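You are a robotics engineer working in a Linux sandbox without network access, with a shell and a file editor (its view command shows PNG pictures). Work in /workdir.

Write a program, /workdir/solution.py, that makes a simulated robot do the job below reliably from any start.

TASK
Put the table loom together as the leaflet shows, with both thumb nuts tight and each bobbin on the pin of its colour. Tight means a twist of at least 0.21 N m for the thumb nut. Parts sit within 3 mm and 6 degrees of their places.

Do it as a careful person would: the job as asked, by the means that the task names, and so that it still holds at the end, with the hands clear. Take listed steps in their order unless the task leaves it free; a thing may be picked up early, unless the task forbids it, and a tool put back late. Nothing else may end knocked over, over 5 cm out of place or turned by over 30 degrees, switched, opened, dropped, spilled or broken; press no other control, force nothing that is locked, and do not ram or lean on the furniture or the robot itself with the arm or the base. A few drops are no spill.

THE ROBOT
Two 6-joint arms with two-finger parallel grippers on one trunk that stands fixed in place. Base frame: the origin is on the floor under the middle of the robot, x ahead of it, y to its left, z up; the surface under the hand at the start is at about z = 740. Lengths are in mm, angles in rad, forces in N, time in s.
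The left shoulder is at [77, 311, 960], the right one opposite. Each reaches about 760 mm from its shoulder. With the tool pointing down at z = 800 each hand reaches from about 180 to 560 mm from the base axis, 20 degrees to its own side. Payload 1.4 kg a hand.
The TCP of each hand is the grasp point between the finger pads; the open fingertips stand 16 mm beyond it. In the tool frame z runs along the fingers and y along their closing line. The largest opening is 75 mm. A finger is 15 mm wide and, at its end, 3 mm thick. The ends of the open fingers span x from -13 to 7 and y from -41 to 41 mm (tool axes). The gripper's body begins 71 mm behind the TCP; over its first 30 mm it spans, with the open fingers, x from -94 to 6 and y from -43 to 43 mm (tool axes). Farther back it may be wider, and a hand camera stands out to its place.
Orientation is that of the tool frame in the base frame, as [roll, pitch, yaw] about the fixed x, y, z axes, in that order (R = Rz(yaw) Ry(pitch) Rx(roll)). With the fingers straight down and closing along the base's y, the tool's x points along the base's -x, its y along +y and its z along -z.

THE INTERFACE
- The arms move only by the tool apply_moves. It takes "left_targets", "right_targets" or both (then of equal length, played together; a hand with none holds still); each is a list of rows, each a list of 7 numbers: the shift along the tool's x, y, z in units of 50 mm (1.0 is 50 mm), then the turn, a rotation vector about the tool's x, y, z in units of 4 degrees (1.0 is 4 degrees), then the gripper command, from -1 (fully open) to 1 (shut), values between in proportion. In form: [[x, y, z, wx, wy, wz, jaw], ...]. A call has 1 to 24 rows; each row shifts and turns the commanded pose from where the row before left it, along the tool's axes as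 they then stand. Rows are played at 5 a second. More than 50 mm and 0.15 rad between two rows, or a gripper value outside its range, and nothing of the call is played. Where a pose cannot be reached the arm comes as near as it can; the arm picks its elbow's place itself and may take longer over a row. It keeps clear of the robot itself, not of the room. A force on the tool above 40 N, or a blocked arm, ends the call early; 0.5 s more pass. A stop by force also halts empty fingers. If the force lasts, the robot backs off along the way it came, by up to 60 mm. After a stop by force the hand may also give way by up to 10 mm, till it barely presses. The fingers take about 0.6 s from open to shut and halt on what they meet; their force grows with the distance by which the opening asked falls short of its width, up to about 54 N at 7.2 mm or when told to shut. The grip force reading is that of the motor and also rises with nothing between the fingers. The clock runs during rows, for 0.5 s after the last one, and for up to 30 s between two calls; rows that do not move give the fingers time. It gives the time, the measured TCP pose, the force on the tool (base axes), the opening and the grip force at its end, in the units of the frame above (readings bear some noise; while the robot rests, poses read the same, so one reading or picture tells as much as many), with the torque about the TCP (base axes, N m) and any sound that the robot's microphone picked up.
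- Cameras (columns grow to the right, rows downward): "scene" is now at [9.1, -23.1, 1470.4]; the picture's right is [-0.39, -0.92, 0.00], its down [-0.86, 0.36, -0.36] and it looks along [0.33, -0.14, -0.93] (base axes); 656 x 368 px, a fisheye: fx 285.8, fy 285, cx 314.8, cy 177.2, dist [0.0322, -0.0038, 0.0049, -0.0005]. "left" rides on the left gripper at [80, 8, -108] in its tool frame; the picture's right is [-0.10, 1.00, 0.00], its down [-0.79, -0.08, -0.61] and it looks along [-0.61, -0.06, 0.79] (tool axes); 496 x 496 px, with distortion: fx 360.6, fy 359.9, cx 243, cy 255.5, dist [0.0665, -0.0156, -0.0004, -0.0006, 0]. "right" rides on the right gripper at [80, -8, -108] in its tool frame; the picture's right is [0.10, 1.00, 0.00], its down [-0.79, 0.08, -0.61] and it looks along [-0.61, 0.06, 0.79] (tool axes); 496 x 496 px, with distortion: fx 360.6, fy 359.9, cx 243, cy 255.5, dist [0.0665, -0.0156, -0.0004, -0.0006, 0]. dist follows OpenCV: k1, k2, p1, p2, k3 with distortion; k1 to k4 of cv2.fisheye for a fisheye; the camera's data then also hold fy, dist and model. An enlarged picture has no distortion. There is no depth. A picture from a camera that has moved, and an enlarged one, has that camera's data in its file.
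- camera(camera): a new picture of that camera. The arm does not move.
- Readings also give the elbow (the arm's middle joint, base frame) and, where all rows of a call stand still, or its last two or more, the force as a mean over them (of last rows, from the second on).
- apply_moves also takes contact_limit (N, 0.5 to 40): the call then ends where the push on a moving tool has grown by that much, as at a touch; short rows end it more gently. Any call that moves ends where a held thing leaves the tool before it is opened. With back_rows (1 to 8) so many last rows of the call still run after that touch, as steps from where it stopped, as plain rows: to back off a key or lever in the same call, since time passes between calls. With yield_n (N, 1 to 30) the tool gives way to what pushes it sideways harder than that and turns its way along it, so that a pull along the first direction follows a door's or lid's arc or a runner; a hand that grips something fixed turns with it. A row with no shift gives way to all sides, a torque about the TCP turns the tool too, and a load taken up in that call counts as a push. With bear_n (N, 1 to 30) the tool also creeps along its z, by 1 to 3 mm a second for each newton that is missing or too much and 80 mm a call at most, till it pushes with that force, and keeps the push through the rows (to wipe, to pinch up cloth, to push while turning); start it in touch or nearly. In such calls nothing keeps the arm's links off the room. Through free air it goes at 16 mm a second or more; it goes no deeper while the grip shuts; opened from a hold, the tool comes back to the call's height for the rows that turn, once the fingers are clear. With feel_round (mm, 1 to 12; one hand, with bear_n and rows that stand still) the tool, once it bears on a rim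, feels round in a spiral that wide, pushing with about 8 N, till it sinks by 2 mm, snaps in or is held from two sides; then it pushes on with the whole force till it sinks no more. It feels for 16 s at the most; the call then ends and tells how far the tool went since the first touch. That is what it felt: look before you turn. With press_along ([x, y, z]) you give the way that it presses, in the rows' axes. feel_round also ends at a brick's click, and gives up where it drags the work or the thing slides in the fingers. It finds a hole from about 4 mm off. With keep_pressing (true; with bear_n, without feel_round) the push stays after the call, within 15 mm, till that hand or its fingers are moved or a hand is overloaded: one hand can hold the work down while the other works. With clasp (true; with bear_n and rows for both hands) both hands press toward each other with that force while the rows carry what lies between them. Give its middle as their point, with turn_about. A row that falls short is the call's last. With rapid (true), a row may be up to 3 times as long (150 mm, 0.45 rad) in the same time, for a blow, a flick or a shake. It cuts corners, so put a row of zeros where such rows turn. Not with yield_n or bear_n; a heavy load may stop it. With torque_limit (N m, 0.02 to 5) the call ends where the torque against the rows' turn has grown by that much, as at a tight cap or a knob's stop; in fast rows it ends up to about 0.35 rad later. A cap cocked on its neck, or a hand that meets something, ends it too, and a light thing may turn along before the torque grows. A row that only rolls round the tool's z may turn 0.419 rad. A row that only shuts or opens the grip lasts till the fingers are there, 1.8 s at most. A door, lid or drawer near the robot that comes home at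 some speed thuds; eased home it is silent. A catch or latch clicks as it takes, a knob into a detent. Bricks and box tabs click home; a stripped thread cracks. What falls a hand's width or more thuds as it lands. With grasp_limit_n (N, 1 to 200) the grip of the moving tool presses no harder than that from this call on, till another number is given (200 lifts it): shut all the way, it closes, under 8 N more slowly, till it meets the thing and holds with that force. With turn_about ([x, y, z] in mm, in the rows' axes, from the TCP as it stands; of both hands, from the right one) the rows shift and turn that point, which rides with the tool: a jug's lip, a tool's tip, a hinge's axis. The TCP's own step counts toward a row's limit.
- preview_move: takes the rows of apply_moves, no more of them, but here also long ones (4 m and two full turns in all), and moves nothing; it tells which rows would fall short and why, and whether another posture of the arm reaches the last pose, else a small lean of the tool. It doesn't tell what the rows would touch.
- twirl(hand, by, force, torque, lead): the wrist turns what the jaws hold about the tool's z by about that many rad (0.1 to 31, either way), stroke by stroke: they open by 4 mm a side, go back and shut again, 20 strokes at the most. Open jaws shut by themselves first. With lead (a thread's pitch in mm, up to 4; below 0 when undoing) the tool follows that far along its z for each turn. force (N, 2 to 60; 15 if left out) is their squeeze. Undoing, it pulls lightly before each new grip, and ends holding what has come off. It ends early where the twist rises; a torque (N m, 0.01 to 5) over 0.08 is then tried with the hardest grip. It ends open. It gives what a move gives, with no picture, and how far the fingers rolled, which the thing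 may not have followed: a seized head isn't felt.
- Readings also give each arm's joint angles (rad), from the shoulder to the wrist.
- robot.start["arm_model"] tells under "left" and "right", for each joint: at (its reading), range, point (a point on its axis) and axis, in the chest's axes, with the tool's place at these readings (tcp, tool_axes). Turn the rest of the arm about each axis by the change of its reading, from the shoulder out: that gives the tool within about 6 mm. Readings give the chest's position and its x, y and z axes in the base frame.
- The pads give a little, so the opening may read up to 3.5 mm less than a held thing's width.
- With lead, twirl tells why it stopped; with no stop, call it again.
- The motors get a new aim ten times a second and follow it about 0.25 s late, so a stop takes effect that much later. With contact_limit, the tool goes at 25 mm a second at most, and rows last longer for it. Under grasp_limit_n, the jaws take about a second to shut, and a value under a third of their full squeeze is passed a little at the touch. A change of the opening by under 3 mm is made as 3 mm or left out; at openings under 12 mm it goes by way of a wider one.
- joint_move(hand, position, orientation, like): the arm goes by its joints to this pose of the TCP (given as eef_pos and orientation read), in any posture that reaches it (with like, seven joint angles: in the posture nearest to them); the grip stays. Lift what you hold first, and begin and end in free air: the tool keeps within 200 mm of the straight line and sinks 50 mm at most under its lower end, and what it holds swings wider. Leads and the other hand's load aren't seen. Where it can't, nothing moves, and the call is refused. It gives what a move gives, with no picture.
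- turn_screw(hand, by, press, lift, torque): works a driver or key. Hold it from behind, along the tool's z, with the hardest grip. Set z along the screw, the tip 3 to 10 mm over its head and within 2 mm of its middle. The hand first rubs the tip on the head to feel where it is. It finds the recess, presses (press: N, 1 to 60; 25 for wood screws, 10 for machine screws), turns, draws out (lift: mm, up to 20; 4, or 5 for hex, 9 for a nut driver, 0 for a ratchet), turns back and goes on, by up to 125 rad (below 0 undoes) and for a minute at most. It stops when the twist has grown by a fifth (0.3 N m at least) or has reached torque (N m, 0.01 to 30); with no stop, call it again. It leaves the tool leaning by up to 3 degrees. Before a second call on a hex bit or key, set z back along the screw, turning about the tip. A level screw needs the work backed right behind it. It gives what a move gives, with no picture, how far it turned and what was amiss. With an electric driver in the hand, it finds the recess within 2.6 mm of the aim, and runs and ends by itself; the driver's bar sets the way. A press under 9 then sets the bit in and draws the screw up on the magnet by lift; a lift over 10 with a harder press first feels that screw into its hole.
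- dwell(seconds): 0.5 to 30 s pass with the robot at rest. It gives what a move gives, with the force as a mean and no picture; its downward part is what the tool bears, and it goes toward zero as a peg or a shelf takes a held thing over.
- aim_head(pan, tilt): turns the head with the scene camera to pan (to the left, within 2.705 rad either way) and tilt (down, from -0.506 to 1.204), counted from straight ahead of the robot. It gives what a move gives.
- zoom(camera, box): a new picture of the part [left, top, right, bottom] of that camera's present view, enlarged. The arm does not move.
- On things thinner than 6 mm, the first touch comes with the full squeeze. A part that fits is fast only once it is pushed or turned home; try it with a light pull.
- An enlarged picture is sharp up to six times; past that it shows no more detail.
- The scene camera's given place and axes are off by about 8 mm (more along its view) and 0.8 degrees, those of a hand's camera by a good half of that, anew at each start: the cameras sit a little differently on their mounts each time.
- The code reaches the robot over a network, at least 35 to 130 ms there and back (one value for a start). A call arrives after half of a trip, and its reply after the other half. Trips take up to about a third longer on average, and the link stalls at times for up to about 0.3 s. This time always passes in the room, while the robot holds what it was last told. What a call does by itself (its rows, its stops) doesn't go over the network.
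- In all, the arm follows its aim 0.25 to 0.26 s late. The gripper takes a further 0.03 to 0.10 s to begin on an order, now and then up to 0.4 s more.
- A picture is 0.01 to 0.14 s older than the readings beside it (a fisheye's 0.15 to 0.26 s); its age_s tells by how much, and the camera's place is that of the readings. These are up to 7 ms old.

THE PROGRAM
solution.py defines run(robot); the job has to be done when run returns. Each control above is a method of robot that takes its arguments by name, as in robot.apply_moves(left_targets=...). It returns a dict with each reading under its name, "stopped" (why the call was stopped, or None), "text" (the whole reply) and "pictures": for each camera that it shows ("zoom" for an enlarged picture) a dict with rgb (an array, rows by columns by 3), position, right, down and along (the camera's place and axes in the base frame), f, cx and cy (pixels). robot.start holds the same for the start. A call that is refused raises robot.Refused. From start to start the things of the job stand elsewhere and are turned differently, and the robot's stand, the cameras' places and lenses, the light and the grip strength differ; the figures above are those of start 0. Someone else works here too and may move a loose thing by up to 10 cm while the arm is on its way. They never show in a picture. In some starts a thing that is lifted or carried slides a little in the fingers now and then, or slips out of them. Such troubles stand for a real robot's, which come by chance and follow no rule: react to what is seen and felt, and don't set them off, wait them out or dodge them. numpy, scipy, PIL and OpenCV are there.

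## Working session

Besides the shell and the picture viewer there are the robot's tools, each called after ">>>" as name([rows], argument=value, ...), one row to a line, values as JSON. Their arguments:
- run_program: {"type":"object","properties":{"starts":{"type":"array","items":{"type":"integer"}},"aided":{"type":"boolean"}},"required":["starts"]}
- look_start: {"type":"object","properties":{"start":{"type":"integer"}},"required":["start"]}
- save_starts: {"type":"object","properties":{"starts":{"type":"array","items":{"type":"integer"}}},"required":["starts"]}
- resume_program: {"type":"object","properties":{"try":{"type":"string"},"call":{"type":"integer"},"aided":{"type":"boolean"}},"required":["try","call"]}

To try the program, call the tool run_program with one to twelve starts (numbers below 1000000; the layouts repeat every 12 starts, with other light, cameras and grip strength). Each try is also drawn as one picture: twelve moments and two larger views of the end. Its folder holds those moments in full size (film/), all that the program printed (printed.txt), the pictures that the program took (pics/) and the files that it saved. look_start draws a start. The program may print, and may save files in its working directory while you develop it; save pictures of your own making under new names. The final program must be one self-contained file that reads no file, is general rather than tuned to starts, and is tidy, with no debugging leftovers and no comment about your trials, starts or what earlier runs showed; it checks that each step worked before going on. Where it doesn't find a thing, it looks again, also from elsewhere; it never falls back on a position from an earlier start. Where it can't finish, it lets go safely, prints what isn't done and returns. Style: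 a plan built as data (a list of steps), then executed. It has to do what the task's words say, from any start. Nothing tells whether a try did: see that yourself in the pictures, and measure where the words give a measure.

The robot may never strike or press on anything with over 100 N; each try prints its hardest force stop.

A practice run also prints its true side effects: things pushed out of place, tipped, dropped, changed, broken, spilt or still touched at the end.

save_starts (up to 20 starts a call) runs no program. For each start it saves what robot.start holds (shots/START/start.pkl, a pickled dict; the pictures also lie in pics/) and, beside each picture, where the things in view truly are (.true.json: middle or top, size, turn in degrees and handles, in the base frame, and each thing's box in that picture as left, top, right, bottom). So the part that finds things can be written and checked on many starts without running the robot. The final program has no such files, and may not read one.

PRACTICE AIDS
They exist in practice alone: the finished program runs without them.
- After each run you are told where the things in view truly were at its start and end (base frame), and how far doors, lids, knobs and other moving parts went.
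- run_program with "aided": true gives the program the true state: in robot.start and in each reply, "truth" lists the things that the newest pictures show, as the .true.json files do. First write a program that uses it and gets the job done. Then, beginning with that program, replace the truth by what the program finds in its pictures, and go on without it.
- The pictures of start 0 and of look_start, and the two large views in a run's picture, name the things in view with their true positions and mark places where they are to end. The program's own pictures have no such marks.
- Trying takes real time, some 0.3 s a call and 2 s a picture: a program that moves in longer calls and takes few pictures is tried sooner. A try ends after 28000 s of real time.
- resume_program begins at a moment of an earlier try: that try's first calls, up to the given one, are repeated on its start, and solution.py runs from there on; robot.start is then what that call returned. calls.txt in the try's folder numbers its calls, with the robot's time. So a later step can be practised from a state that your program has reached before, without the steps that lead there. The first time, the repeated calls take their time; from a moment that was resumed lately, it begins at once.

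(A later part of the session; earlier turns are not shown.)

```bash
cd /workdir && cat src/10_geom.py src/20_shape.py src/25_parts.py
```

```text
import itertools

import cv2
import numpy as np
from scipy.linalg import block_diag
from scipy.spatial import ConvexHull
from scipy.spatial.transform import Rotation

# ---------------------------------------------------------------------------
# Rigid motions (mm and rad)
# ---------------------------------------------------------------------------

DEG = np.pi / 180
EX, EY, EZ = np.eye(3)


def unit(v):
    v = np.asarray(v, float)
    return v / np.maximum(np.linalg.norm(v, axis=-1, keepdims=True), 1e-12)


def skew(v):
    return np.array([[0, -v[2], v[1]], [v[2], 0, -v[0]], [-v[1], v[0], 0.0]])


def rot(w):
    """The matrix of a rotation vector."""
    angle = np.linalg.norm(w)
    if angle < 1e-12:
        return np.eye(3)
    k = skew(np.asarray(w) / angle)
    return np.eye(3) + np.sin(angle) * k + (1 - np.cos(angle)) * k @ k


def rotvec(r):
    """The rotation vector of a matrix."""
    v = np.array([r[2, 1] - r[1, 2], r[0, 2] - r[2, 0], r[1, 0] - r[0, 1]]) / 2
    sin, cos = np.linalg.norm(v), (np.trace(r) - 1) / 2
    if cos < -0.9:
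        return Rotation.from_matrix(r).as_rotvec()
    return v * (np.arctan2(sin, cos) / sin) if sin > 1e-12 else v


def pose(p=(0, 0, 0), r=None):
    m = np.eye(4)
    m[:3, 3] = p
    if r is not None:
        m[:3, :3] = r
    return m


def flat(x, y, z, yaw=0.0):
    """An upright pose."""
    return pose((x, y, z), rot(EZ * yaw))


def inv(m):
    return pose(-m[:3, :3].T @ m[:3, 3], m[:3, :3].T)


def apply(m, points):
    return np.asarray(points, float) @ m[:3, :3].T + m[:3, 3]


def nudge(m, step):
    """A pose shifted by step[:3] and turned by step[3:] about its own origin, in its parent's axes."""
    return pose(m[:3, 3] + step[:3], rot(step[3:]) @ m[:3, :3])


def gap(a, b):
    """The step that nudges pose a to pose b."""
    return np.r_[b[:3, 3] - a[:3, 3], rotvec(b[:3, :3] @ a[:3, :3].T)]


def extent(step):
    """How far a step moves a thing of the hand's size."""
    return np.linalg.norm(step * (1, 1, 1, 150, 150, 150))


def distance(a, b):
    return extent(gap(a, b))


def shifted(m, shift):
    return pose(m[:3, 3] + shift, m[:3, :3])


def raised(m, height):
    return shifted(m, EZ * height)


def turned(m, centre, w):
    """A pose turned by the rotation vector w about a point."""
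    r = rot(w)
    return pose(centre + r @ (m[:3, 3] - centre), r @ m[:3, :3])


def heading(m):
    return np.arctan2(m[1, 0], m[0, 0])


def lean_of(m):
    """The angle between a pose's z axis and the vertical."""
    return np.arccos(np.clip(m[2, 2], -1, 1))


def wrap(angle, period=2 * np.pi):
    return (angle + period / 2) % period - period / 2


def spread(shift, turn):
    """A pose covariance from standard deviations in mm and degrees."""
    return np.diag(np.r_[np.ones(3) * shift, np.ones(3) * np.asarray(turn) * DEG] ** 2)


# ---------------------------------------------------------------------------
# Shapes: edges to look for in pictures, and convex solids that hide and collide
# ---------------------------------------------------------------------------

class Shape:
    SPACING = 1.0

    def __init__(self):
        self.edges = []     # rows of: point, tangent, two face normals, way to the darker side, weight, rounding
        self.tubes = []     # rows of: point on the axis, axis, radius, slope, weight
        self.solids = []    # rows of planes: normal, offset
        self.pieces = []    # the corners of each solid
        self.paint = []     # points that show its colour

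    def line(self, a, b, n1, n2=None, dark=(0, 0, 0), weight=1.0, trim=1.0, rounding=0.0):
        a, b = np.array(a, float), np.array(b, float)
        length = np.linalg.norm(b - a)
        along = (b - a) / length
        trim = min(trim, length / 3)
        for s in np.linspace(trim, length - trim, max(1, round((length - 2 * trim) / self.SPACING) + 1)):
            self.edges.append([*(a + s * along), *along, *n1, *(n1 if n2 is None else n2), *dark, weight, rounding])

    def ring(self, centre, axis, radius, n1, n2=None, dark=0, weight=1.0):
        """A circle; its face normals are given as (outward, along the axis), its darker side as outward."""
        u = unit(np.cross(axis, EX if abs(axis[0]) < 0.9 else EY))
        v = np.cross(axis, u)
        n2 = n1 if n2 is None else n2
        for a in np.linspace(0, 2 * np.pi, round(2 * np.pi * radius / self.SPACING), endpoint=False):
            out = u * np.cos(a) + v * np.sin(a)
            self.edges.append([*(centre + radius * out), *np.cross(axis, out), *(n1[0] * out + n1[1] * axis),
                               *(n2[0] * out + n2[1] * axis), *(dark * out), weight, 0])

    def band(self, axis, heights, radius):
        """Circles of points that show the colour."""
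        out = unit(np.cross(axis, EY)) * radius
        self.paint += [h * axis + rot(axis * a) @ out for h in heights for a in np.arange(16) * np.pi / 8]

    def solid(self, points):
        points = np.array(points, float)
        planes = ConvexHull(points).equations
        planes = planes[np.unique(planes.round(4), axis=0, return_index=True)[1]]
        self.solids.append(planes)
        self.pieces.append(points)

    def block(self, xs, ys, zs):
        self.solid(list(itertools.product(xs, ys, zs)))

    def prism(self, outline, half, skip=(), rounding=0.9):
        """The edges of an anticlockwise outline in (x, z), drawn out from y = -half to half."""
        points = np.array([(x, 0, z) for x, z in outline], float)
        normals = unit(np.cross(np.roll(points, -1, 0) - points, -EY))
        for i, (a, b) in enumerate(zip(points, np.roll(points, -1, 0))):
            if i not in skip:
                for side in (-1, 1):
                    self.line(a + side * half * EY, b + side * half * EY, normals[i], side * EY, rounding=rounding)
            if i not in skip and (i - 1) % len(points) not in skip:
                outer = normals[i - 1] @ (b - a) < 0
                self.line(a - half * EY, a + half * EY, normals[i - 1], normals[i], rounding=rounding * outer)

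    def pocket(self, x, y, z, half_x, half_y):
        """The rim of a dark rectangular hole in a top face."""
        for side in (-1, 1):
            self.line((x - half_x, y + side * half_y, z), (x + half_x, y + side * half_y, z), EZ, dark=-side * EY)
            self.line((x + side * half_x, y - half_y, z), (x + side * half_x, y + half_y, z), EZ, dark=-side * EX)

    def lathe(self, origin, axis, profile, rings=(), bare=(), weight=1.0):
        """A turned part from (height, radius) pairs; rings names the corners that show as edges."""
        origin = np.array(origin, float)
        points = np.array([(profile[0][0], 0), *profile, (profile[-1][0], 0)], float)
        steps = np.diff(points, axis=0)
        normals = unit(steps * (1, -1))
        for i in rings:
            self.ring(origin + profile[i][0] * axis, axis, profile[i][1], normals[i], normals[i + 1], weight=weight)
        u = unit(np.cross(axis, EX if abs(axis[0]) < 0.9 else EY))
        round_ = [rot(axis * a) @ u for a in np.arange(12) * np.pi / 6]
        for i, ((h0, r0), (h1, r1)) in enumerate(zip(profile, profile[1:])):
            if h1 - h0 < 0.5:
                continue
            self.solid([origin + h * axis + r * out for h, r in ((h0, r0), (h1, r1)) for out in round_])
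            slope = (r1 - r0) / (h1 - h0)
            for h in np.arange(h0 + 0.7, h1 - 0.6, self.SPACING) if i not in bare else ():
                self.tubes.append([*(origin + h * axis), *axis, r0 + slope * (h - h0), slope, weight])

    def finish(self):
        self.edges = np.array(self.edges, float).reshape(-1, 17)
        self.tubes = np.array(self.tubes, float).reshape(-1, 9)
        most = max(len(s) for s in self.solids)
        self.solids = np.array([np.vstack([s, np.repeat(s[:1], most - len(s), 0)]) for s in self.solids])
        self.corners = np.vstack(self.pieces)
        self.low, self.high = self.corners.min(0), self.corners.max(0)
        self.middle = (self.low + self.high) / 2
        self.radius = np.linalg.norm(self.corners - self.middle, axis=1).max()
        return self

    def outline(self, eye):
        """Points, tangents, darker sides and weights of the edges that face an eye."""
        points, tangents, first, second, dark, weight, rounding = np.split(self.edges, [3, 6, 9, 12, 15, 16], axis=1)
        sight = unit(eye - points)
        facing = np.array([(sight * first).sum(1), (sight * second).sum(1)])
        rim = unit(np.cross(tangents, sight))
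        rim *= np.sign((rim * (first + second)).sum(1, keepdims=True))
        out = np.where(facing.min(0)[:, None] > 0.1, unit(first + second), rim)
        found = [np.hstack([points + rounding * (out - first - second), tangents, dark, weight])[facing.max(0) > 0.06]]
        if len(self.tubes):
            centre, axis, radius, slope, weight = np.split(self.tubes, [3, 6, 7, 8], axis=1)
            height = ((eye - centre) * axis).sum(1, keepdims=True)
            across = eye - centre - height * axis
            cos = (radius + slope * height) / np.maximum(np.linalg.norm(across, axis=1, keepdims=True), 1e-6)
            sin = np.sqrt(np.maximum(1 - cos ** 2, 0))
            for side in (-1, 1):
                out = cos * unit(across) + side * sin * np.cross(axis, unit(across))
                rows = np.hstack([centre + radius * out, unit(axis + slope * out), 0 * out, weight])
                found.append(rows[np.abs(cos[:, 0]) < 0.9])
        return np.split(np.vstack(found), [3, 6, 9], axis=1)

    def hides(self, eye, points, grow):
        """Which points are hidden from an eye by the solids, grown by a margin."""
        rays = points - eye
        length = np.linalg.norm(rays, axis=1)
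        nearest = np.clip(rays @ (self.middle - eye) / length ** 2, 0, 1)
        near = np.linalg.norm(eye + nearest[:, None] * rays - self.middle, axis=1) < self.radius + max(grow, 0)
        hidden = np.zeros(len(points), bool)
        if near.any():
            normals = self.solids[..., :3]
            start = (normals @ eye + self.solids[..., 3] - grow)[..., None]
            rate = normals @ rays[near].T
            rate[np.abs(rate) < 1e-9] = 1e-9
            cross = -start / rate
            enter = np.where(rate < 0, cross, 0).max(1).clip(0)
            leave = np.where(rate > 0, cross, 1).min(1).clip(max=1)
            hidden[near] = (enter < leave).any(0)
        return hidden

    def distance(self, points):
        """A lower bound of each point's distance from the solids; below zero inside."""
        return np.concatenate([(self.solids[..., :3] @ some.T + self.solids[..., 3:]).max(1).min(0)
                               for some in np.array_split(points, 1 + len(points) // 4000)])


# The loom's measures. Each part's origin is the middle of its underside, a roller's its centre.
TABLE_Z = 740.0
TRAY_FLOOR = 3.6
BOARD_TOP = 22.0
FRAME_X, SIDE_Y = 25.0, 75.0
TENON = 14.0
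SIDE_TOP, STUD_TOP = 84.0, 106.0
RAIL_HEIGHT = 12.0
NOTCH_X, NOTCH_DEPTH = 60.0, 19.0
AXLE, AXLE_Z, KNOB_END = 6.0, 69.6, 99.0
PIN_X, PIN_YS, PIN_TOP = -100.0, (78.0, 36.0, -6.0), 52.0
COMB_Y = -64.0
FLOORS = {'tray': TRAY_FLOOR, 'board': BOARD_TOP}


def board_shape():
    s = Shape()
    s.prism([(-125, 0), (125, 0), (125, BOARD_TOP), (-125, BOARD_TOP)], 100, skip=(0,))
    for side in (-1, 1):
        s.line((side * 125, -100, 0), (side * 125, 100, 0), side * EX, weight=0.3)
        s.line((-125, side * 100, 0), (125, side * 100, 0), side * EY, weight=0.3)
        for end in (-1, 1):
            s.pocket(FRAME_X + end * 50, side * SIDE_Y, BOARD_TOP, 15.4, 8.3)
    s.block((-125, 125), (-100, 100), (0, BOARD_TOP))
    s.pocket(FRAME_X, 0, BOARD_TOP, 5.3, 60.3)
    s.pocket(PIN_X, COMB_Y, BOARD_TOP, 6.3, 22.4)
    for y in PIN_YS:
        s.ring(np.array([PIN_X, y, BOARD_TOP + 0.2]), EZ, 18, (0, 1))
        s.lathe((PIN_X, y, 0), EZ, [(BOARD_TOP, 3), (PIN_TOP - 1.5, 3), (PIN_TOP, 1.5)], bare=(1,), weight=0.6)
    return s.finish()


def side_shape():
    s = Shape()
    floor = SIDE_TOP - NOTCH_DEPTH
    half = [(35, TENON), (35, 0), (65, 0), (65, TENON), (85, TENON), (85, SIDE_TOP), (68.2, SIDE_TOP), (68.2, floor),
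            (51.8, floor), (51.8, SIDE_TOP)]
    s.prism(half + [(-x, z) for x, z in half[::-1]], 8)
    s.block((-85, 85), (-8, 8), (TENON, floor))
    s.block((-51.8, 51.8), (-8, 8), (TENON, SIDE_TOP))
    s.lathe((0, 0, 0), EZ, [(SIDE_TOP, 3), (STUD_TOP - 1.5, 3), (STUD_TOP, 1.5)], bare=(1,), weight=0.6)
    for end in (-1, 1):
        s.block((end * 68.2, end * 85), (-8, 8), (TENON, SIDE_TOP))
        s.block((end * 35, end * 65), (-8, 8), (0, TENON + 1))
        s.lathe((end * 34, 0, 0), EZ, [(SIDE_TOP, 3), (SIDE_TOP + 7, 3), (SIDE_TOP + 8, 2)], rings=(0,), bare=(1,))
    return s.finish()


def rail_shape():
    s = Shape()
    s.prism([(-85, 0), (85, 0), (85, RAIL_HEIGHT), (-85, RAIL_HEIGHT)], 9)
    s.block((-85, 85), (-9, 9), (0, RAIL_HEIGHT))
    for x, (z, facing) in itertools.product((-34, 0, 34), ((0, -1), (RAIL_HEIGHT, 1))):
        s.ring(np.array([x, 0, z]), EZ, 3.3, (0, facing), dark=-1, weight=2.5)
    return s.finish()


def heddle_shape():
    s = Shape()
    s.prism([(-60, 0), (60, 0), (60, 118), (-60, 118)], 5)
    s.block((-60, 60), (-5, 5), (0, 118))
    window = [(-51, 26.3), (51, 26.3), (51, 100.3), (-51, 100.3)]
    for side, (a, b) in itertools.product((-1, 1), zip(window, np.roll(window, 1, 0))):
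        s.line((a[0], side * 5, a[1]), (b[0], side * 5, b[1]), side * EY, weight=0.3)
    return s.finish()


def roller_shape():
    s = Shape()
    half = [(64, 16.3), (64, AXLE), (86, AXLE), (86, 11.7), (96, 11.7), (KNOB_END, 9)]
    s.lathe((0, 0, 0), EX, [(-h, r) for h, r in half[::-1]] + half, rings=(0, 2, 3, 4, 5, 6, 7, 8, 9, 11))
    for end in (-1, 1):
        s.ring(EX * end * 55, EX, 16.3, (1, 0))
    s.band(EX, (-41, -37, -33, 33, 37, 41), 16.3)
    return s.finish()


def bobbin_shape():
    s = Shape()
    s.lathe((0, 0, 0), EZ, [(0, 14.1), (4.2, 14.1), (4.2, 13.5), (41, 13.5), (41, 14.1), (45, 14.1)], rings=(0, 4, 5))
    for z, facing in ((0, -1), (45, 1)):
        s.ring(EZ * z, EZ, 4.5, (0, facing), dark=-1, weight=0.5)
    s.band(EZ, (12, 19, 26, 33), 13.5)
    return s.finish()


def nut_shape():
    s = Shape()
    s.lathe((0, 0, 0), EZ, [(0, 9), (5, 9), (5, 14.1), (15, 14.1)], rings=(0, 2, 3))
    for z, facing in ((0, -1), (15, 1)):
        s.ring(EZ * z, EZ, 3.0, (0, facing), dark=-1)
    return s.finish()


def comb_shape():
    s = Shape()
    s.prism([(-22, 0), (22, 0), (22, 36), (-22, 36)], 6)
    s.block((-22, 22), (-6, 6), (0, 36))
    s.lathe((0, 0, 0), EZ, [(36, 6), (52, 8.8), (84, 9.9), (92, 6.1)], rings=(3,))
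    return s.finish()


def disc_shape():
    s = Shape()
    s.block((-1, 1), (-1, 1), (-2, -1))
    s.band(EZ, (0.5,), 12)
    return s.finish()


def leaflet_shape():
    """The room that is left to the leaflet, behind the board."""
    s = Shape()
    s.block((152, 220), (-185, 185), (0, 260))
    return s.finish()


def tray_shape():
    s = Shape()
    for side in (-1, 1):
        s.block((side * 120, side * 125), (-130, 130), (0, 14))
        s.block((-125, 125), (side * 125, side * 130), (0, 14))
    s.block((-125, 125), (-130, 130), (0, TRAY_FLOOR))
    return s.finish()


SHAPES = {'board': board_shape(), 'side': side_shape(), 'rail': rail_shape(), 'heddle': heddle_shape(),
          'roller': roller_shape(), 'bobbin': bobbin_shape(), 'nut': nut_shape(), 'comb': comb_shape(),
          'disc': disc_shape(), 'leaflet': leaflet_shape(), 'tray': tray_shape()}

# How many there are of each part, and how it can lie: its roll, and the period of its yaw then, in degrees.
STOCK = {'side': 2, 'heddle': 1, 'roller': 2, 'rail': 2, 'comb': 1, 'bobbin': 3, 'nut': 2}
LIES = {'board': {0: 360}, 'side': {0: 180, 90: 360}, 'heddle': {0: 180, 90: 360}, 'roller': {0: 180},
        'rail': {0: 180, 90: 180}, 'comb': {0: 180, 90: 360}, 'bobbin': {0: 0, 90: 180},
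        'nut': {0: 0, 180: 0, 90: 360}}
```

```bash
cd /workdir && cat src/30_vision.py src/35_search.py
```

```text
# ---------------------------------------------------------------------------
# Vision: fit the shapes' edges to the edges in pictures
# ---------------------------------------------------------------------------

class Node:
    """A frame in the world's tree: a thing, a hand or a camera."""

    def __init__(self, name, local, shape=None, parent=None, cov=None, margin=0.0):
        self.name, self.local, self.shape = name, local, shape
        self.parent, self.cov, self.margin = parent, cov, margin

    @property
    def world(self):
        return self.local if self.parent is None else self.parent.world @ self.local

    @property
    def at(self):
        return self.world[:3, 3]

    def rides_on(self, other):
        return self is other or (self.parent is not None and self.parent.rides_on(other))


class Thing(Node):
    """A thing on the table. Its anchor is the pose at which it was last measured."""

    def __init__(self, name, local, cov=None, parent=None):
        super().__init__(name, local, SHAPES[name], parent, cov)
        self.anchor = local
        self.colour = self.step = None
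        self.checked = False    # a nut is tight, a roller in the middle of its play

    @property
    def kind(self):
        return KINDS.get((self.name, self.colour)) or KINDS[self.name]

    @property
    def middle(self):
        return apply(self.world, self.shape.middle)

    def put(self, local, parent):
        self.anchor, self.local, self.parent = local, local, parent

    def attach(self, parent):
        self.put(self.world if parent is None else inv(parent.world) @ self.world, parent)


class Picture:
    """An enlarged picture (it has no distortion) and the node of the camera that took it."""
    BINS = 8

    def __init__(self, data, camera):
        self.camera = camera
        self.rgb = np.asarray(data['rgb'])
        self.f, self.centre = data['f'], np.array([data['cx'], data['cy']])
        self.size = np.array(self.rgb.shape[1::-1])
        self.light = cv2.GaussianBlur(self.rgb.astype(np.float32) + 40, (0, 0), 0.7)
        self.distances, self.maps = None, {}

    def project(self, points):
        """Pixels and camera coordinates of points in the world."""
        c = apply(inv(self.camera.world), points)
        return self.centre + self.f * c[..., :2] / np.maximum(c[..., 2:], 1e-3), c

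    def rays(self, pixels):
        flat_ = (np.asarray(pixels, float) - self.centre) / self.f
        return unit(np.concatenate([flat_, np.ones_like(flat_[..., :1])], -1)) @ self.camera.world[:3, :3].T

    def inside(self, pixels, border=2):
        return ((pixels > border) & (pixels < self.size - 1 - border)).all(-1)

    def shows(self, node):
        c = apply(inv(self.camera.world), apply(node.world, node.shape.middle))
        edge = np.abs(self.centre + self.f * c[:2] / max(c[2], 1) - self.size / 2) - self.size / 2
        return c[2] > -node.shape.radius and (edge * max(c[2], 1) / self.f).max() < 1.3 * node.shape.radius

    def cut(self, node, margin):
        """The part of the picture round a thing."""
        pixels = self.project(apply(node.world, node.shape.corners))[0]
        low = np.clip(pixels.min(0) - margin, 0, self.size - 20).astype(int)
        high = np.clip(pixels.max(0) + margin, low + 20, self.size).astype(int)
        cx, cy = self.centre - low
        return Picture(dict(rgb=self.rgb[low[1]:high[1], low[0]:high[0]], f=self.f, cx=cx, cy=cy), self.camera)

    def sample(self, image, pixels):
        grid = pixels.astype(np.float32).reshape(len(pixels), -1, 2)
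        return cv2.remap(image, grid, None, cv2.INTER_LINEAR, borderMode=cv2.BORDER_REPLICATE).reshape(
            *pixels.shape[:-1], -1)

    def ridges(self):
        """The picture's edge pixels, and the directions across them."""
        smooth = cv2.GaussianBlur(np.log(self.light), (0, 0), 0.8)
        gx, gy = (cv2.Sobel(smooth, cv2.CV_32F, *d, scale=1000).astype(np.int16) for d in ((1, 0), (0, 1)))
        floor = max(96, 2.5 * np.median(np.hypot(gx[::3, ::3], gy[::3, ::3]).max(2)))
        ridge = cv2.Canny(gx, gy, floor, 2 * floor, L2gradient=True) > 0
        return ridge, np.angle(((gx[ridge] + 1j * gy[ridge]) ** 2).sum(1)) / 2

    def nearness(self, width):
        """For each direction of an edge, how near each pixel is to such an edge, in hundredths."""
        if self.distances is None:
            (ridge, angles), self.distances = self.ridges(), []
            for angle in np.arange(self.BINS) * np.pi / self.BINS:
                blank = np.ones(ridge.shape, np.uint8)
                blank[ridge] = np.abs(wrap(angles - angle, np.pi)) > 0.33
                self.distances.append(np.uint8((5 * cv2.distanceTransform(blank, cv2.DIST_L2, 3) + 0.5).clip(0, 255)))
        if width not in self.maps:
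            bell = np.uint8(100.5 * np.exp(-0.5 * (np.arange(256) / 5 / width) ** 2))
            nears = (cv2.LUT(distances, bell) for distances in self.distances)
            self.maps[width] = np.array([np.int8(near - np.float32(0.6) * cv2.blur(near, (int(20 + 6 * width),) * 2))
                                         for near in nears])
        return self.maps[width]


class Probes:
    """The visible edge points of one thing in one picture."""
    PIXEL_NOISE, SHAPE_NOISE = 0.9, 0.6

    def __init__(self, picture, node, blockers, pitch=5.0):
        self.picture, self.node = picture, node
        eye, world = picture.camera.at, node.world
        points, tangents, dark, weight = node.shape.outline(apply(inv(world), eye))
        there = apply(world, points)
        pixels, c = picture.project(there)
        ahead = picture.project(apply(world, points + tangents * Shape.SPACING))[0] - pixels
        length = np.linalg.norm(ahead, axis=1)
        keep = picture.inside(pixels, 4) & (c[:, 2] > 20) & (length * c[:, 2] > 0.12 * picture.f * Shape.SPACING)
        run = np.cumsum(np.minimum(length * keep, pitch)) // pitch
        keep &= np.diff(run, prepend=-1) > 0
        for other in blockers:
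            if keep.any() and other is not node:
                back = inv(other.world)
                keep[keep] = ~other.shape.hides(apply(back, eye), apply(back, there[keep]), other.margin - 0.3)
        if keep.any():
            keep[keep] = ~node.shape.hides(apply(inv(world), eye), points[keep], -0.3)
        self.points, self.weight = points[keep], weight[keep, 0]
        self.scale = picture.f / c[keep, 2]
        self.noise = np.hypot(self.PIXEL_NOISE, self.SHAPE_NOISE * self.scale)
        self.along = unit(ahead[keep])
        self.normal = self.along[:, ::-1] * (-1, 1)
        self.bins = np.round(np.arctan2(*self.normal.T[::-1]) / np.pi * Picture.BINS).astype(int) % Picture.BINS
        darker = picture.project(apply(world, points[keep] + dark[keep] * 0.1))[0] - pixels[keep]
        self.sign = -np.sign(np.round((darker * self.normal).sum(1), 6))
        self.peaks = self.strength = self.miss = None

    def __len__(self):
        return len(self.points)

    def pixels(self):
        return self.picture.project(apply(self.node.world, self.points))[0]

    def share(self, node):
        """1 if the points move with a node, -1 if the camera does, 0 if both or neither."""
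        return int(self.node.rides_on(node)) - int(self.picture.camera.rides_on(node))

    def slopes(self, free):
        """The points' pixels, and how they move with a nudge of each free node."""
        there = apply(self.node.world, self.points)
        pixels, c = self.picture.project(there)
        axes = self.picture.camera.world[:3, :3].T
        by_point = (axes[:2] - (c[:, :2] / c[:, 2:])[:, :, None] * axes[2]) * (self.picture.f / c[:, 2])[:, None, None]
        slopes = np.zeros((len(c), 2, 6 * len(free)))
        for i, node in enumerate(free):
            share = self.share(node)
            if share:
                frame = np.eye(3) if node.parent is None else node.parent.world[:3, :3]
                slopes[..., 6 * i:6 * i + 3] = share * by_point @ frame
                slopes[..., 6 * i + 3:6 * i + 6] = share * np.cross((there - node.at)[:, None], by_point) @ frame
        return pixels, slopes

    def measure(self, reach):
        """Find the picture's edges across each point, within reach pixels."""
        self.origin = self.pixels()
        steps = np.arange(-reach - 1, reach + 1.01, 0.5)
        grid = (self.origin[:, None, None] + steps[:, None, None] * self.normal[:, None, None]
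                + np.arange(-2, 3)[:, None] * self.along[:, None, None])
        strips = self.picture.sample(self.picture.light, grid).mean(2)
        change = (strips[:, 2:] - strips[:, :-2]) / strips.mean(1, keepdims=True)
        size = np.linalg.norm(change, axis=2)
        size[self.sign[:, None] * change.sum(2) < 0] *= 0.1
        left, mid, right = size[:, :-2], size[:, 1:-1], size[:, 2:]
        top = (mid >= left) & (mid > right) & (mid > 0.022) & (mid > 1.8 * np.quantile(size, 0.25, axis=1)[:, None])
        place = steps[2:-2] + 0.25 * (left - right) / np.minimum(left - 2 * mid + right, -1e-9)
        strength = np.where(top, mid, 0)
        order = np.argsort(-strength, axis=1)[:, :4]
        self.peaks = np.take_along_axis(np.where(top, place, 99), order, 1)
        self.strength = np.take_along_axis(strength, order, 1)

    def pull(self, pixels, width):
        """Each point's offset to its likeliest edge, and the trust in it."""
        offset = self.peaks - ((pixels - self.origin) * self.normal).sum(1)[:, None]
        merit = self.strength / (self.strength + 0.06) / (1 + (offset / width) ** 2) ** 2
        best = merit.argmax(1)[:, None]
        self.miss = np.take_along_axis(offset, best, 1)[:, 0]
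        return self.miss, np.take_along_axis(merit, best, 1)[:, 0] * self.weight

    @property
    def hits(self):
        return np.abs(self.miss) < 0.85 * self.noise


class Fit:
    """Moves the free nodes, held by their covariances, till the things' edges lie on those in the pictures.

    Landmarks count the less, the more pixels their own doubt makes.
    """

    def __init__(self, pictures, things, free, blockers, cov=None, landmarks=()):
        self.pictures, self.things, self.free, self.blockers = pictures, things, free, blockers
        self.landmarks = landmarks
        self.prior = [node.local for node in free]
        self.cov = block_diag(*(node.cov for node in free)) if cov is None else cov
        self.stiffness = np.linalg.inv(self.cov)
        self.probes, self.posterior = [], self.cov
        self.random = np.random.default_rng(0)

    def place(self, locals_):
        for node, local in zip(self.free, locals_):
            node.local = local

    def move(self, step):
        self.place([nudge(node.local, s) for node, s in zip(self.free, step.reshape(-1, 6))])

    def strain(self):
        return np.concatenate([gap(prior, node.local) for prior, node in zip(self.prior, self.free)])

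    def probe(self, pitch=5.0):
        found = (Probes(p, node, self.blockers, pitch) for p in self.pictures for node in self.things)
        self.probes = [p for p in found if len(p)]
        for p in self.probes:
            if p.node in self.landmarks:
                p.weight = p.weight / (1 + p.node.cov[0, 0] * (p.scale / 3) ** 2)

    def search(self, count, lead):
        """Draw poses of the leading nodes, narrow in on those near many edges, and return the best few."""
        self.probe(9.0)
        probes = [p for p in self.probes if any(map(p.share, self.free[:lead]))]
        if not probes:
            return [np.zeros(len(self.cov))]
        root = np.linalg.cholesky(self.cov)[:, :6 * lead]
        size, sets = root.shape[1], []
        for p in probes:
            kin = [each for each in probes if (each.node in self.free[:lead]) == (p.node in self.free[:lead])]
            thin = max(1, round(sum(map(len, kin)) / 200))
            pixels, slopes = p.slopes(self.free)
            sets.append((p.picture, pixels[::thin], slopes[::thin] @ root, p.bins[::thin], p.weight[::thin] * thin))
        moves = np.vstack([s[2].reshape(-1, size) for s in sets])
        gains, modes = np.linalg.eigh(moves.T @ moves / len(moves))
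        gains = np.sqrt(np.maximum(gains, 1e-9))

        def score(draws, width):
            total = -0.7 * (draws ** 2).sum(1)
            for picture, pixels, slopes, bins, weight in sets:
                at = (slopes.reshape(-1, size) @ draws.T).reshape(len(pixels), 2, -1) + pixels[..., None] + 0.5
                u, v = (at[:, k].astype(np.int32).clip(0, picture.size[k] - 1) for k in (0, 1))
                total += weight / 100 @ picture.nearness(width)[bins[:, None], v, u]
            return total

        def distinct(draws, scores, apart, most):
            chosen, open_ = [], np.ones(len(draws), bool)
            seen = draws @ modes * gains
            while open_.any() and len(chosen) < most:
                chosen.append(np.where(open_, scores, -np.inf).argmax())
                open_ &= np.linalg.norm(seen - seen[chosen[-1]], axis=1) > apart
            return draws[chosen]

        widths = [w for w in (12, 8, 5, 3.5, 2.5, 1.7, 1.2) if w < max(gains.max() / 2, 2.6)]
        draws = self.random.normal(size=(4000 if gains.max() > 6 else 1200, size)) * 1.2
        draws[0] = 0
        for width in widths + widths[-1:]:
            kept = distinct(draws, score(draws, width), 0.8 * width, 24)
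            jitter = self.random.normal(size=(len(kept), 50, size)) * np.minimum(0.55, 0.55 * width / gains) @ modes.T
            jitter *= self.random.uniform(0.2, 1.3, (len(kept), 50, 1))
            jitter[:, 0] = 0
            draws = (kept[:, None] + jitter).reshape(-1, size)
        return list(distinct(draws, score(draws, widths[-1]), 2.5, count) @ root.T)

    def refine(self, stages=((7, 2.5), (4, 1.2), (3, 0.7))):
        for reach, width in stages:
            self.probe()
            for p in self.probes:
                p.measure(reach)
            for _ in range(4):
                normal, pull = self.stiffness.copy(), -self.stiffness @ self.strain()
                self.merit = -0.5 * self.strain() @ self.stiffness @ self.strain()
                for p in self.probes:
                    pixels, slopes = p.slopes(self.free)
                    rows = np.einsum('nk,nkj->nj', p.normal, slopes)
                    offset, trust = p.pull(pixels, width)
                    normal += rows.T @ (rows * (trust / p.noise ** 2)[:, None])
                    pull += rows.T @ (offset * trust / p.noise ** 2)
                    self.merit += trust.sum()
                self.move(np.linalg.solve(normal, pull))
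        self.posterior = np.linalg.inv(normal)
        return self.merit

    def run(self, count=3, lead=1):
        tried = []
        for step in self.search(count, lead):
            self.place(self.prior)
            self.move(step)
            tried.append((self.refine(((6, 2.0), (3, 1.0))), [node.local for node in self.free]))
        self.place(max(tried, key=lambda t: t[0])[1])
        self.refine(((4, 1.0), (3, 0.7)))
        return self

    def support(self, *nodes):
        """The share of some things' visible edge points that lie on an edge, and their number."""
        own = [p for p in self.probes if p.node in nodes]
        total = sum(p.weight.sum() for p in own)
        return (sum(p.weight @ p.hits for p in own) / total if total else 0.0), total

    def grade(self, node, probes):
        """The support among some probes for a free node: the mean of that in all and that in its weakest way of moving."""
        i = 6 * self.free.index(node)
        due = seen = self.stiffness[i:i + 6, i:i + 6]
        for p in probes:
            rows = np.einsum('nk,nkj->nj', p.normal, p.slopes([node])[1]) * (np.sqrt(p.weight) / p.noise)[:, None]
            due, seen = due + rows.T @ rows, seen + rows[p.hits].T @ rows[p.hits]
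        share = (5 + sum(p.weight @ p.hits for p in probes)) / (8 + sum(p.weight.sum() for p in probes))
        return (share + np.linalg.eigvals(np.linalg.solve(due, seen)).real.min()) / 2

    def cov_of(self, node):
        i = 6 * self.free.index(node)
        return self.posterior[i:i + 6, i:i + 6]


# ---------------------------------------------------------------------------
# Searching a picture for a thing whose place is not known
# ---------------------------------------------------------------------------

WORKPLACE = ((240.0, 740.0), (-560.0, 560.0))
COLOURS = {'red': (170, 35, 35), 'yellow': (215, 165, 40), 'blue': (35, 60, 140), 'white': (220, 210, 190)}


def floor_under(spots, things):
    """The height of the table, a tray or the board at each of some places (x, y)."""
    heights = np.full(len(spots), TABLE_Z)
    for thing in things:
        if thing.name in FLOORS:
            own = apply(inv(thing.world), np.c_[spots, heights])[:, :2]
            heights[(np.abs(own) < thing.shape.high[:2]).all(1)] = TABLE_Z + FLOORS[thing.name]
    return heights


def resting(shape, roll):
    """The pose in which a shape, rolled about its x by some degrees, lies on a floor with its middle over the origin."""
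    r = rot(EX * roll * DEG)
    return pose(np.r_[-(r @ shape.middle)[:2], -(shape.corners @ r[2]).min()], r)


def grounded(part, things):
    """A part's pose; if it nearly lies on a floor, with its nearly level axes made level and set down there."""
    place = part.world
    for i in (0, 1, 2, 0, 1):
        axis = place[:3, i]
        if abs(axis[2]) < np.sin(6 * DEG):
            place = turned(place, part.middle, np.cross(axis, unit(axis * (1, 1, 0))))
    drop = apply(place, part.shape.corners)[:, 2].min() - floor_under(part.middle[None, :2], things)[0]
    return raised(place, -drop) if abs(drop) < 2.5 else part.world


def colour_of(picture, thing, blockers):
    """The name of the colour that most of a thing's painted points show; None if too few are in sight."""
    points = apply(thing.world, np.reshape(thing.shape.paint, (-1, 3)))
    for other in blockers:
        back = inv(other.world)
        points = points[~other.shape.hides(apply(back, picture.camera.at), apply(back, points), other.margin - 0.3)]
    pixels = picture.project(points)[0]
    pixels = pixels[picture.inside(pixels)]
    if len(pixels) < 4:
        return None
    misses = np.log(picture.sample(picture.rgb, pixels) + 15.0)[:, None] - np.log(np.add(list(COLOURS.values()), 15))
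    return list(COLOURS)[np.bincount(misses.std(2).argmin(1)).argmax()]


def find_trays(picture):
    """The poses of the two dark red trays."""
    step, half = 2.5, SHAPES['tray'].high[:2]
    xs, ys = (np.arange(low - 60, high + 60, step) for low, high in WORKPLACE)
    spots = np.stack(np.meshgrid(xs, ys, [TABLE_Z + 8]), -1)[:, :, 0]
    red = np.float32(np.log(picture.sample(picture.light, picture.project(spots)[0])) @ (1, -2, 1) > 0.25)
    cells = np.stack(np.meshgrid(*[np.arange(-76, 77) * step] * 2), -1)
    yaws, scores, found = np.arange(-45, 45) * DEG, np.zeros((90, *red.shape), np.float32), []
    for i, yaw in enumerate(yaws):
        outside = (np.abs(cells @ rot(EZ * yaw)[:2, :2]) - half).max(-1)
        kernel = np.where(outside < 0, 1 + 2 * (outside > -8), -3.0 * (outside < 8))
        scores[i] = cv2.filter2D(red, -1, kernel / kernel.clip(0).sum(), borderType=cv2.BORDER_CONSTANT)
    while len(found) < 2 and scores.max() > 0.25:
        i, v, u = np.unravel_index(scores.argmax(), scores.shape)
        found.append(flat(xs[u], ys[v], TABLE_Z, yaws[i]))
        scores[:, np.linalg.norm(spots - spots[v, u], axis=-1) < 240] = 0
    return found


def unexplained(picture, things):
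    """A mask of the pixels that no known part covers."""
    mask = np.ones(picture.size[::-1], np.uint8)
    for thing in things:
        if thing.name not in FLOORS:
            for corners in thing.shape.pieces:
                pixels, c = picture.project(apply(thing.world, corners))
                if c[:, 2].min() > 20:
                    cv2.fillConvexPoly(mask, cv2.convexHull(np.int32(pixels.clip(-1e4, 1e4))), 0)
    return cv2.erode(mask, np.ones((5, 5), np.uint8))


def scan(picture, name, roll, things, count):
    """The likeliest poses of a thing that lies in one way anywhere on the workplace."""
    shape, period = SHAPES[name], LIES[name][roll] * DEG
    rest = resting(shape, roll)
    step = np.clip(shape.radius / 17, 2.5, 9)
    spots = np.stack(np.meshgrid(*(np.arange(*ends, step) for ends in WORKPLACE)), -1).reshape(-1, 2)
    spots = np.c_[spots, floor_under(spots, things)]
    pixels, c = picture.project(spots)
    seen = picture.inside(pixels) & (c[:, 2] > 100)
    spots, scale = spots[seen], picture.f / np.median(c[seen, 2])
    near = picture.nearness(round(0.55 * step * scale)) * np.int8(unexplained(picture, things))
    reach = np.linalg.norm(apply(rest, shape.corners)[:, :2], axis=1).max()
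    yaws = np.linspace(0, period, 1 + int(period * reach / step), endpoint=False)
    scores = np.zeros((len(yaws), len(spots)), np.float32)
    cells = np.unique((spots[:, :2] - spots[:, :2].min(0)) // 190, axis=0, return_inverse=True)[1].ravel()
    for cell in (np.flatnonzero(cells == i) for i in range(cells.max() + 1)):
        centre = spots[cell].mean(0)
        shifts = np.float32((spots[cell] - centre) @ picture.camera.world[:3, :3]).T
        for i, yaw in enumerate(yaws):
            p = Probes(picture, Node('', flat(*centre, yaw) @ rest, shape), [], scale * max(3, shape.radius / 8))
            c = np.float32(picture.project(apply(p.node.world, p.points))[1]).T[:, :, None] + shifts[:, None]
            u, v = ((c[k] / c[2] * picture.f + float(picture.centre[k] + 0.5)).astype(np.int32)
                    .clip(0, picture.size[k] - 1) for k in (0, 1))
            scores[i, cell] = p.weight @ near[p.bins[:, None], v, u] / np.sqrt(p.weight.sum() + 5)
    found = []
    for _ in range(count):
        i, j = np.unravel_index(scores.argmax(), scores.shape)
        found.append(flat(*spots[j], yaws[i]) @ rest)
        alike = np.abs(wrap(yaws - yaws[i], period + 1e-9)) * reach < 4 * step
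        scores[np.ix_(alike, np.linalg.norm(spots - spots[j], axis=1) < 3 * step)] = 0
    return found
```

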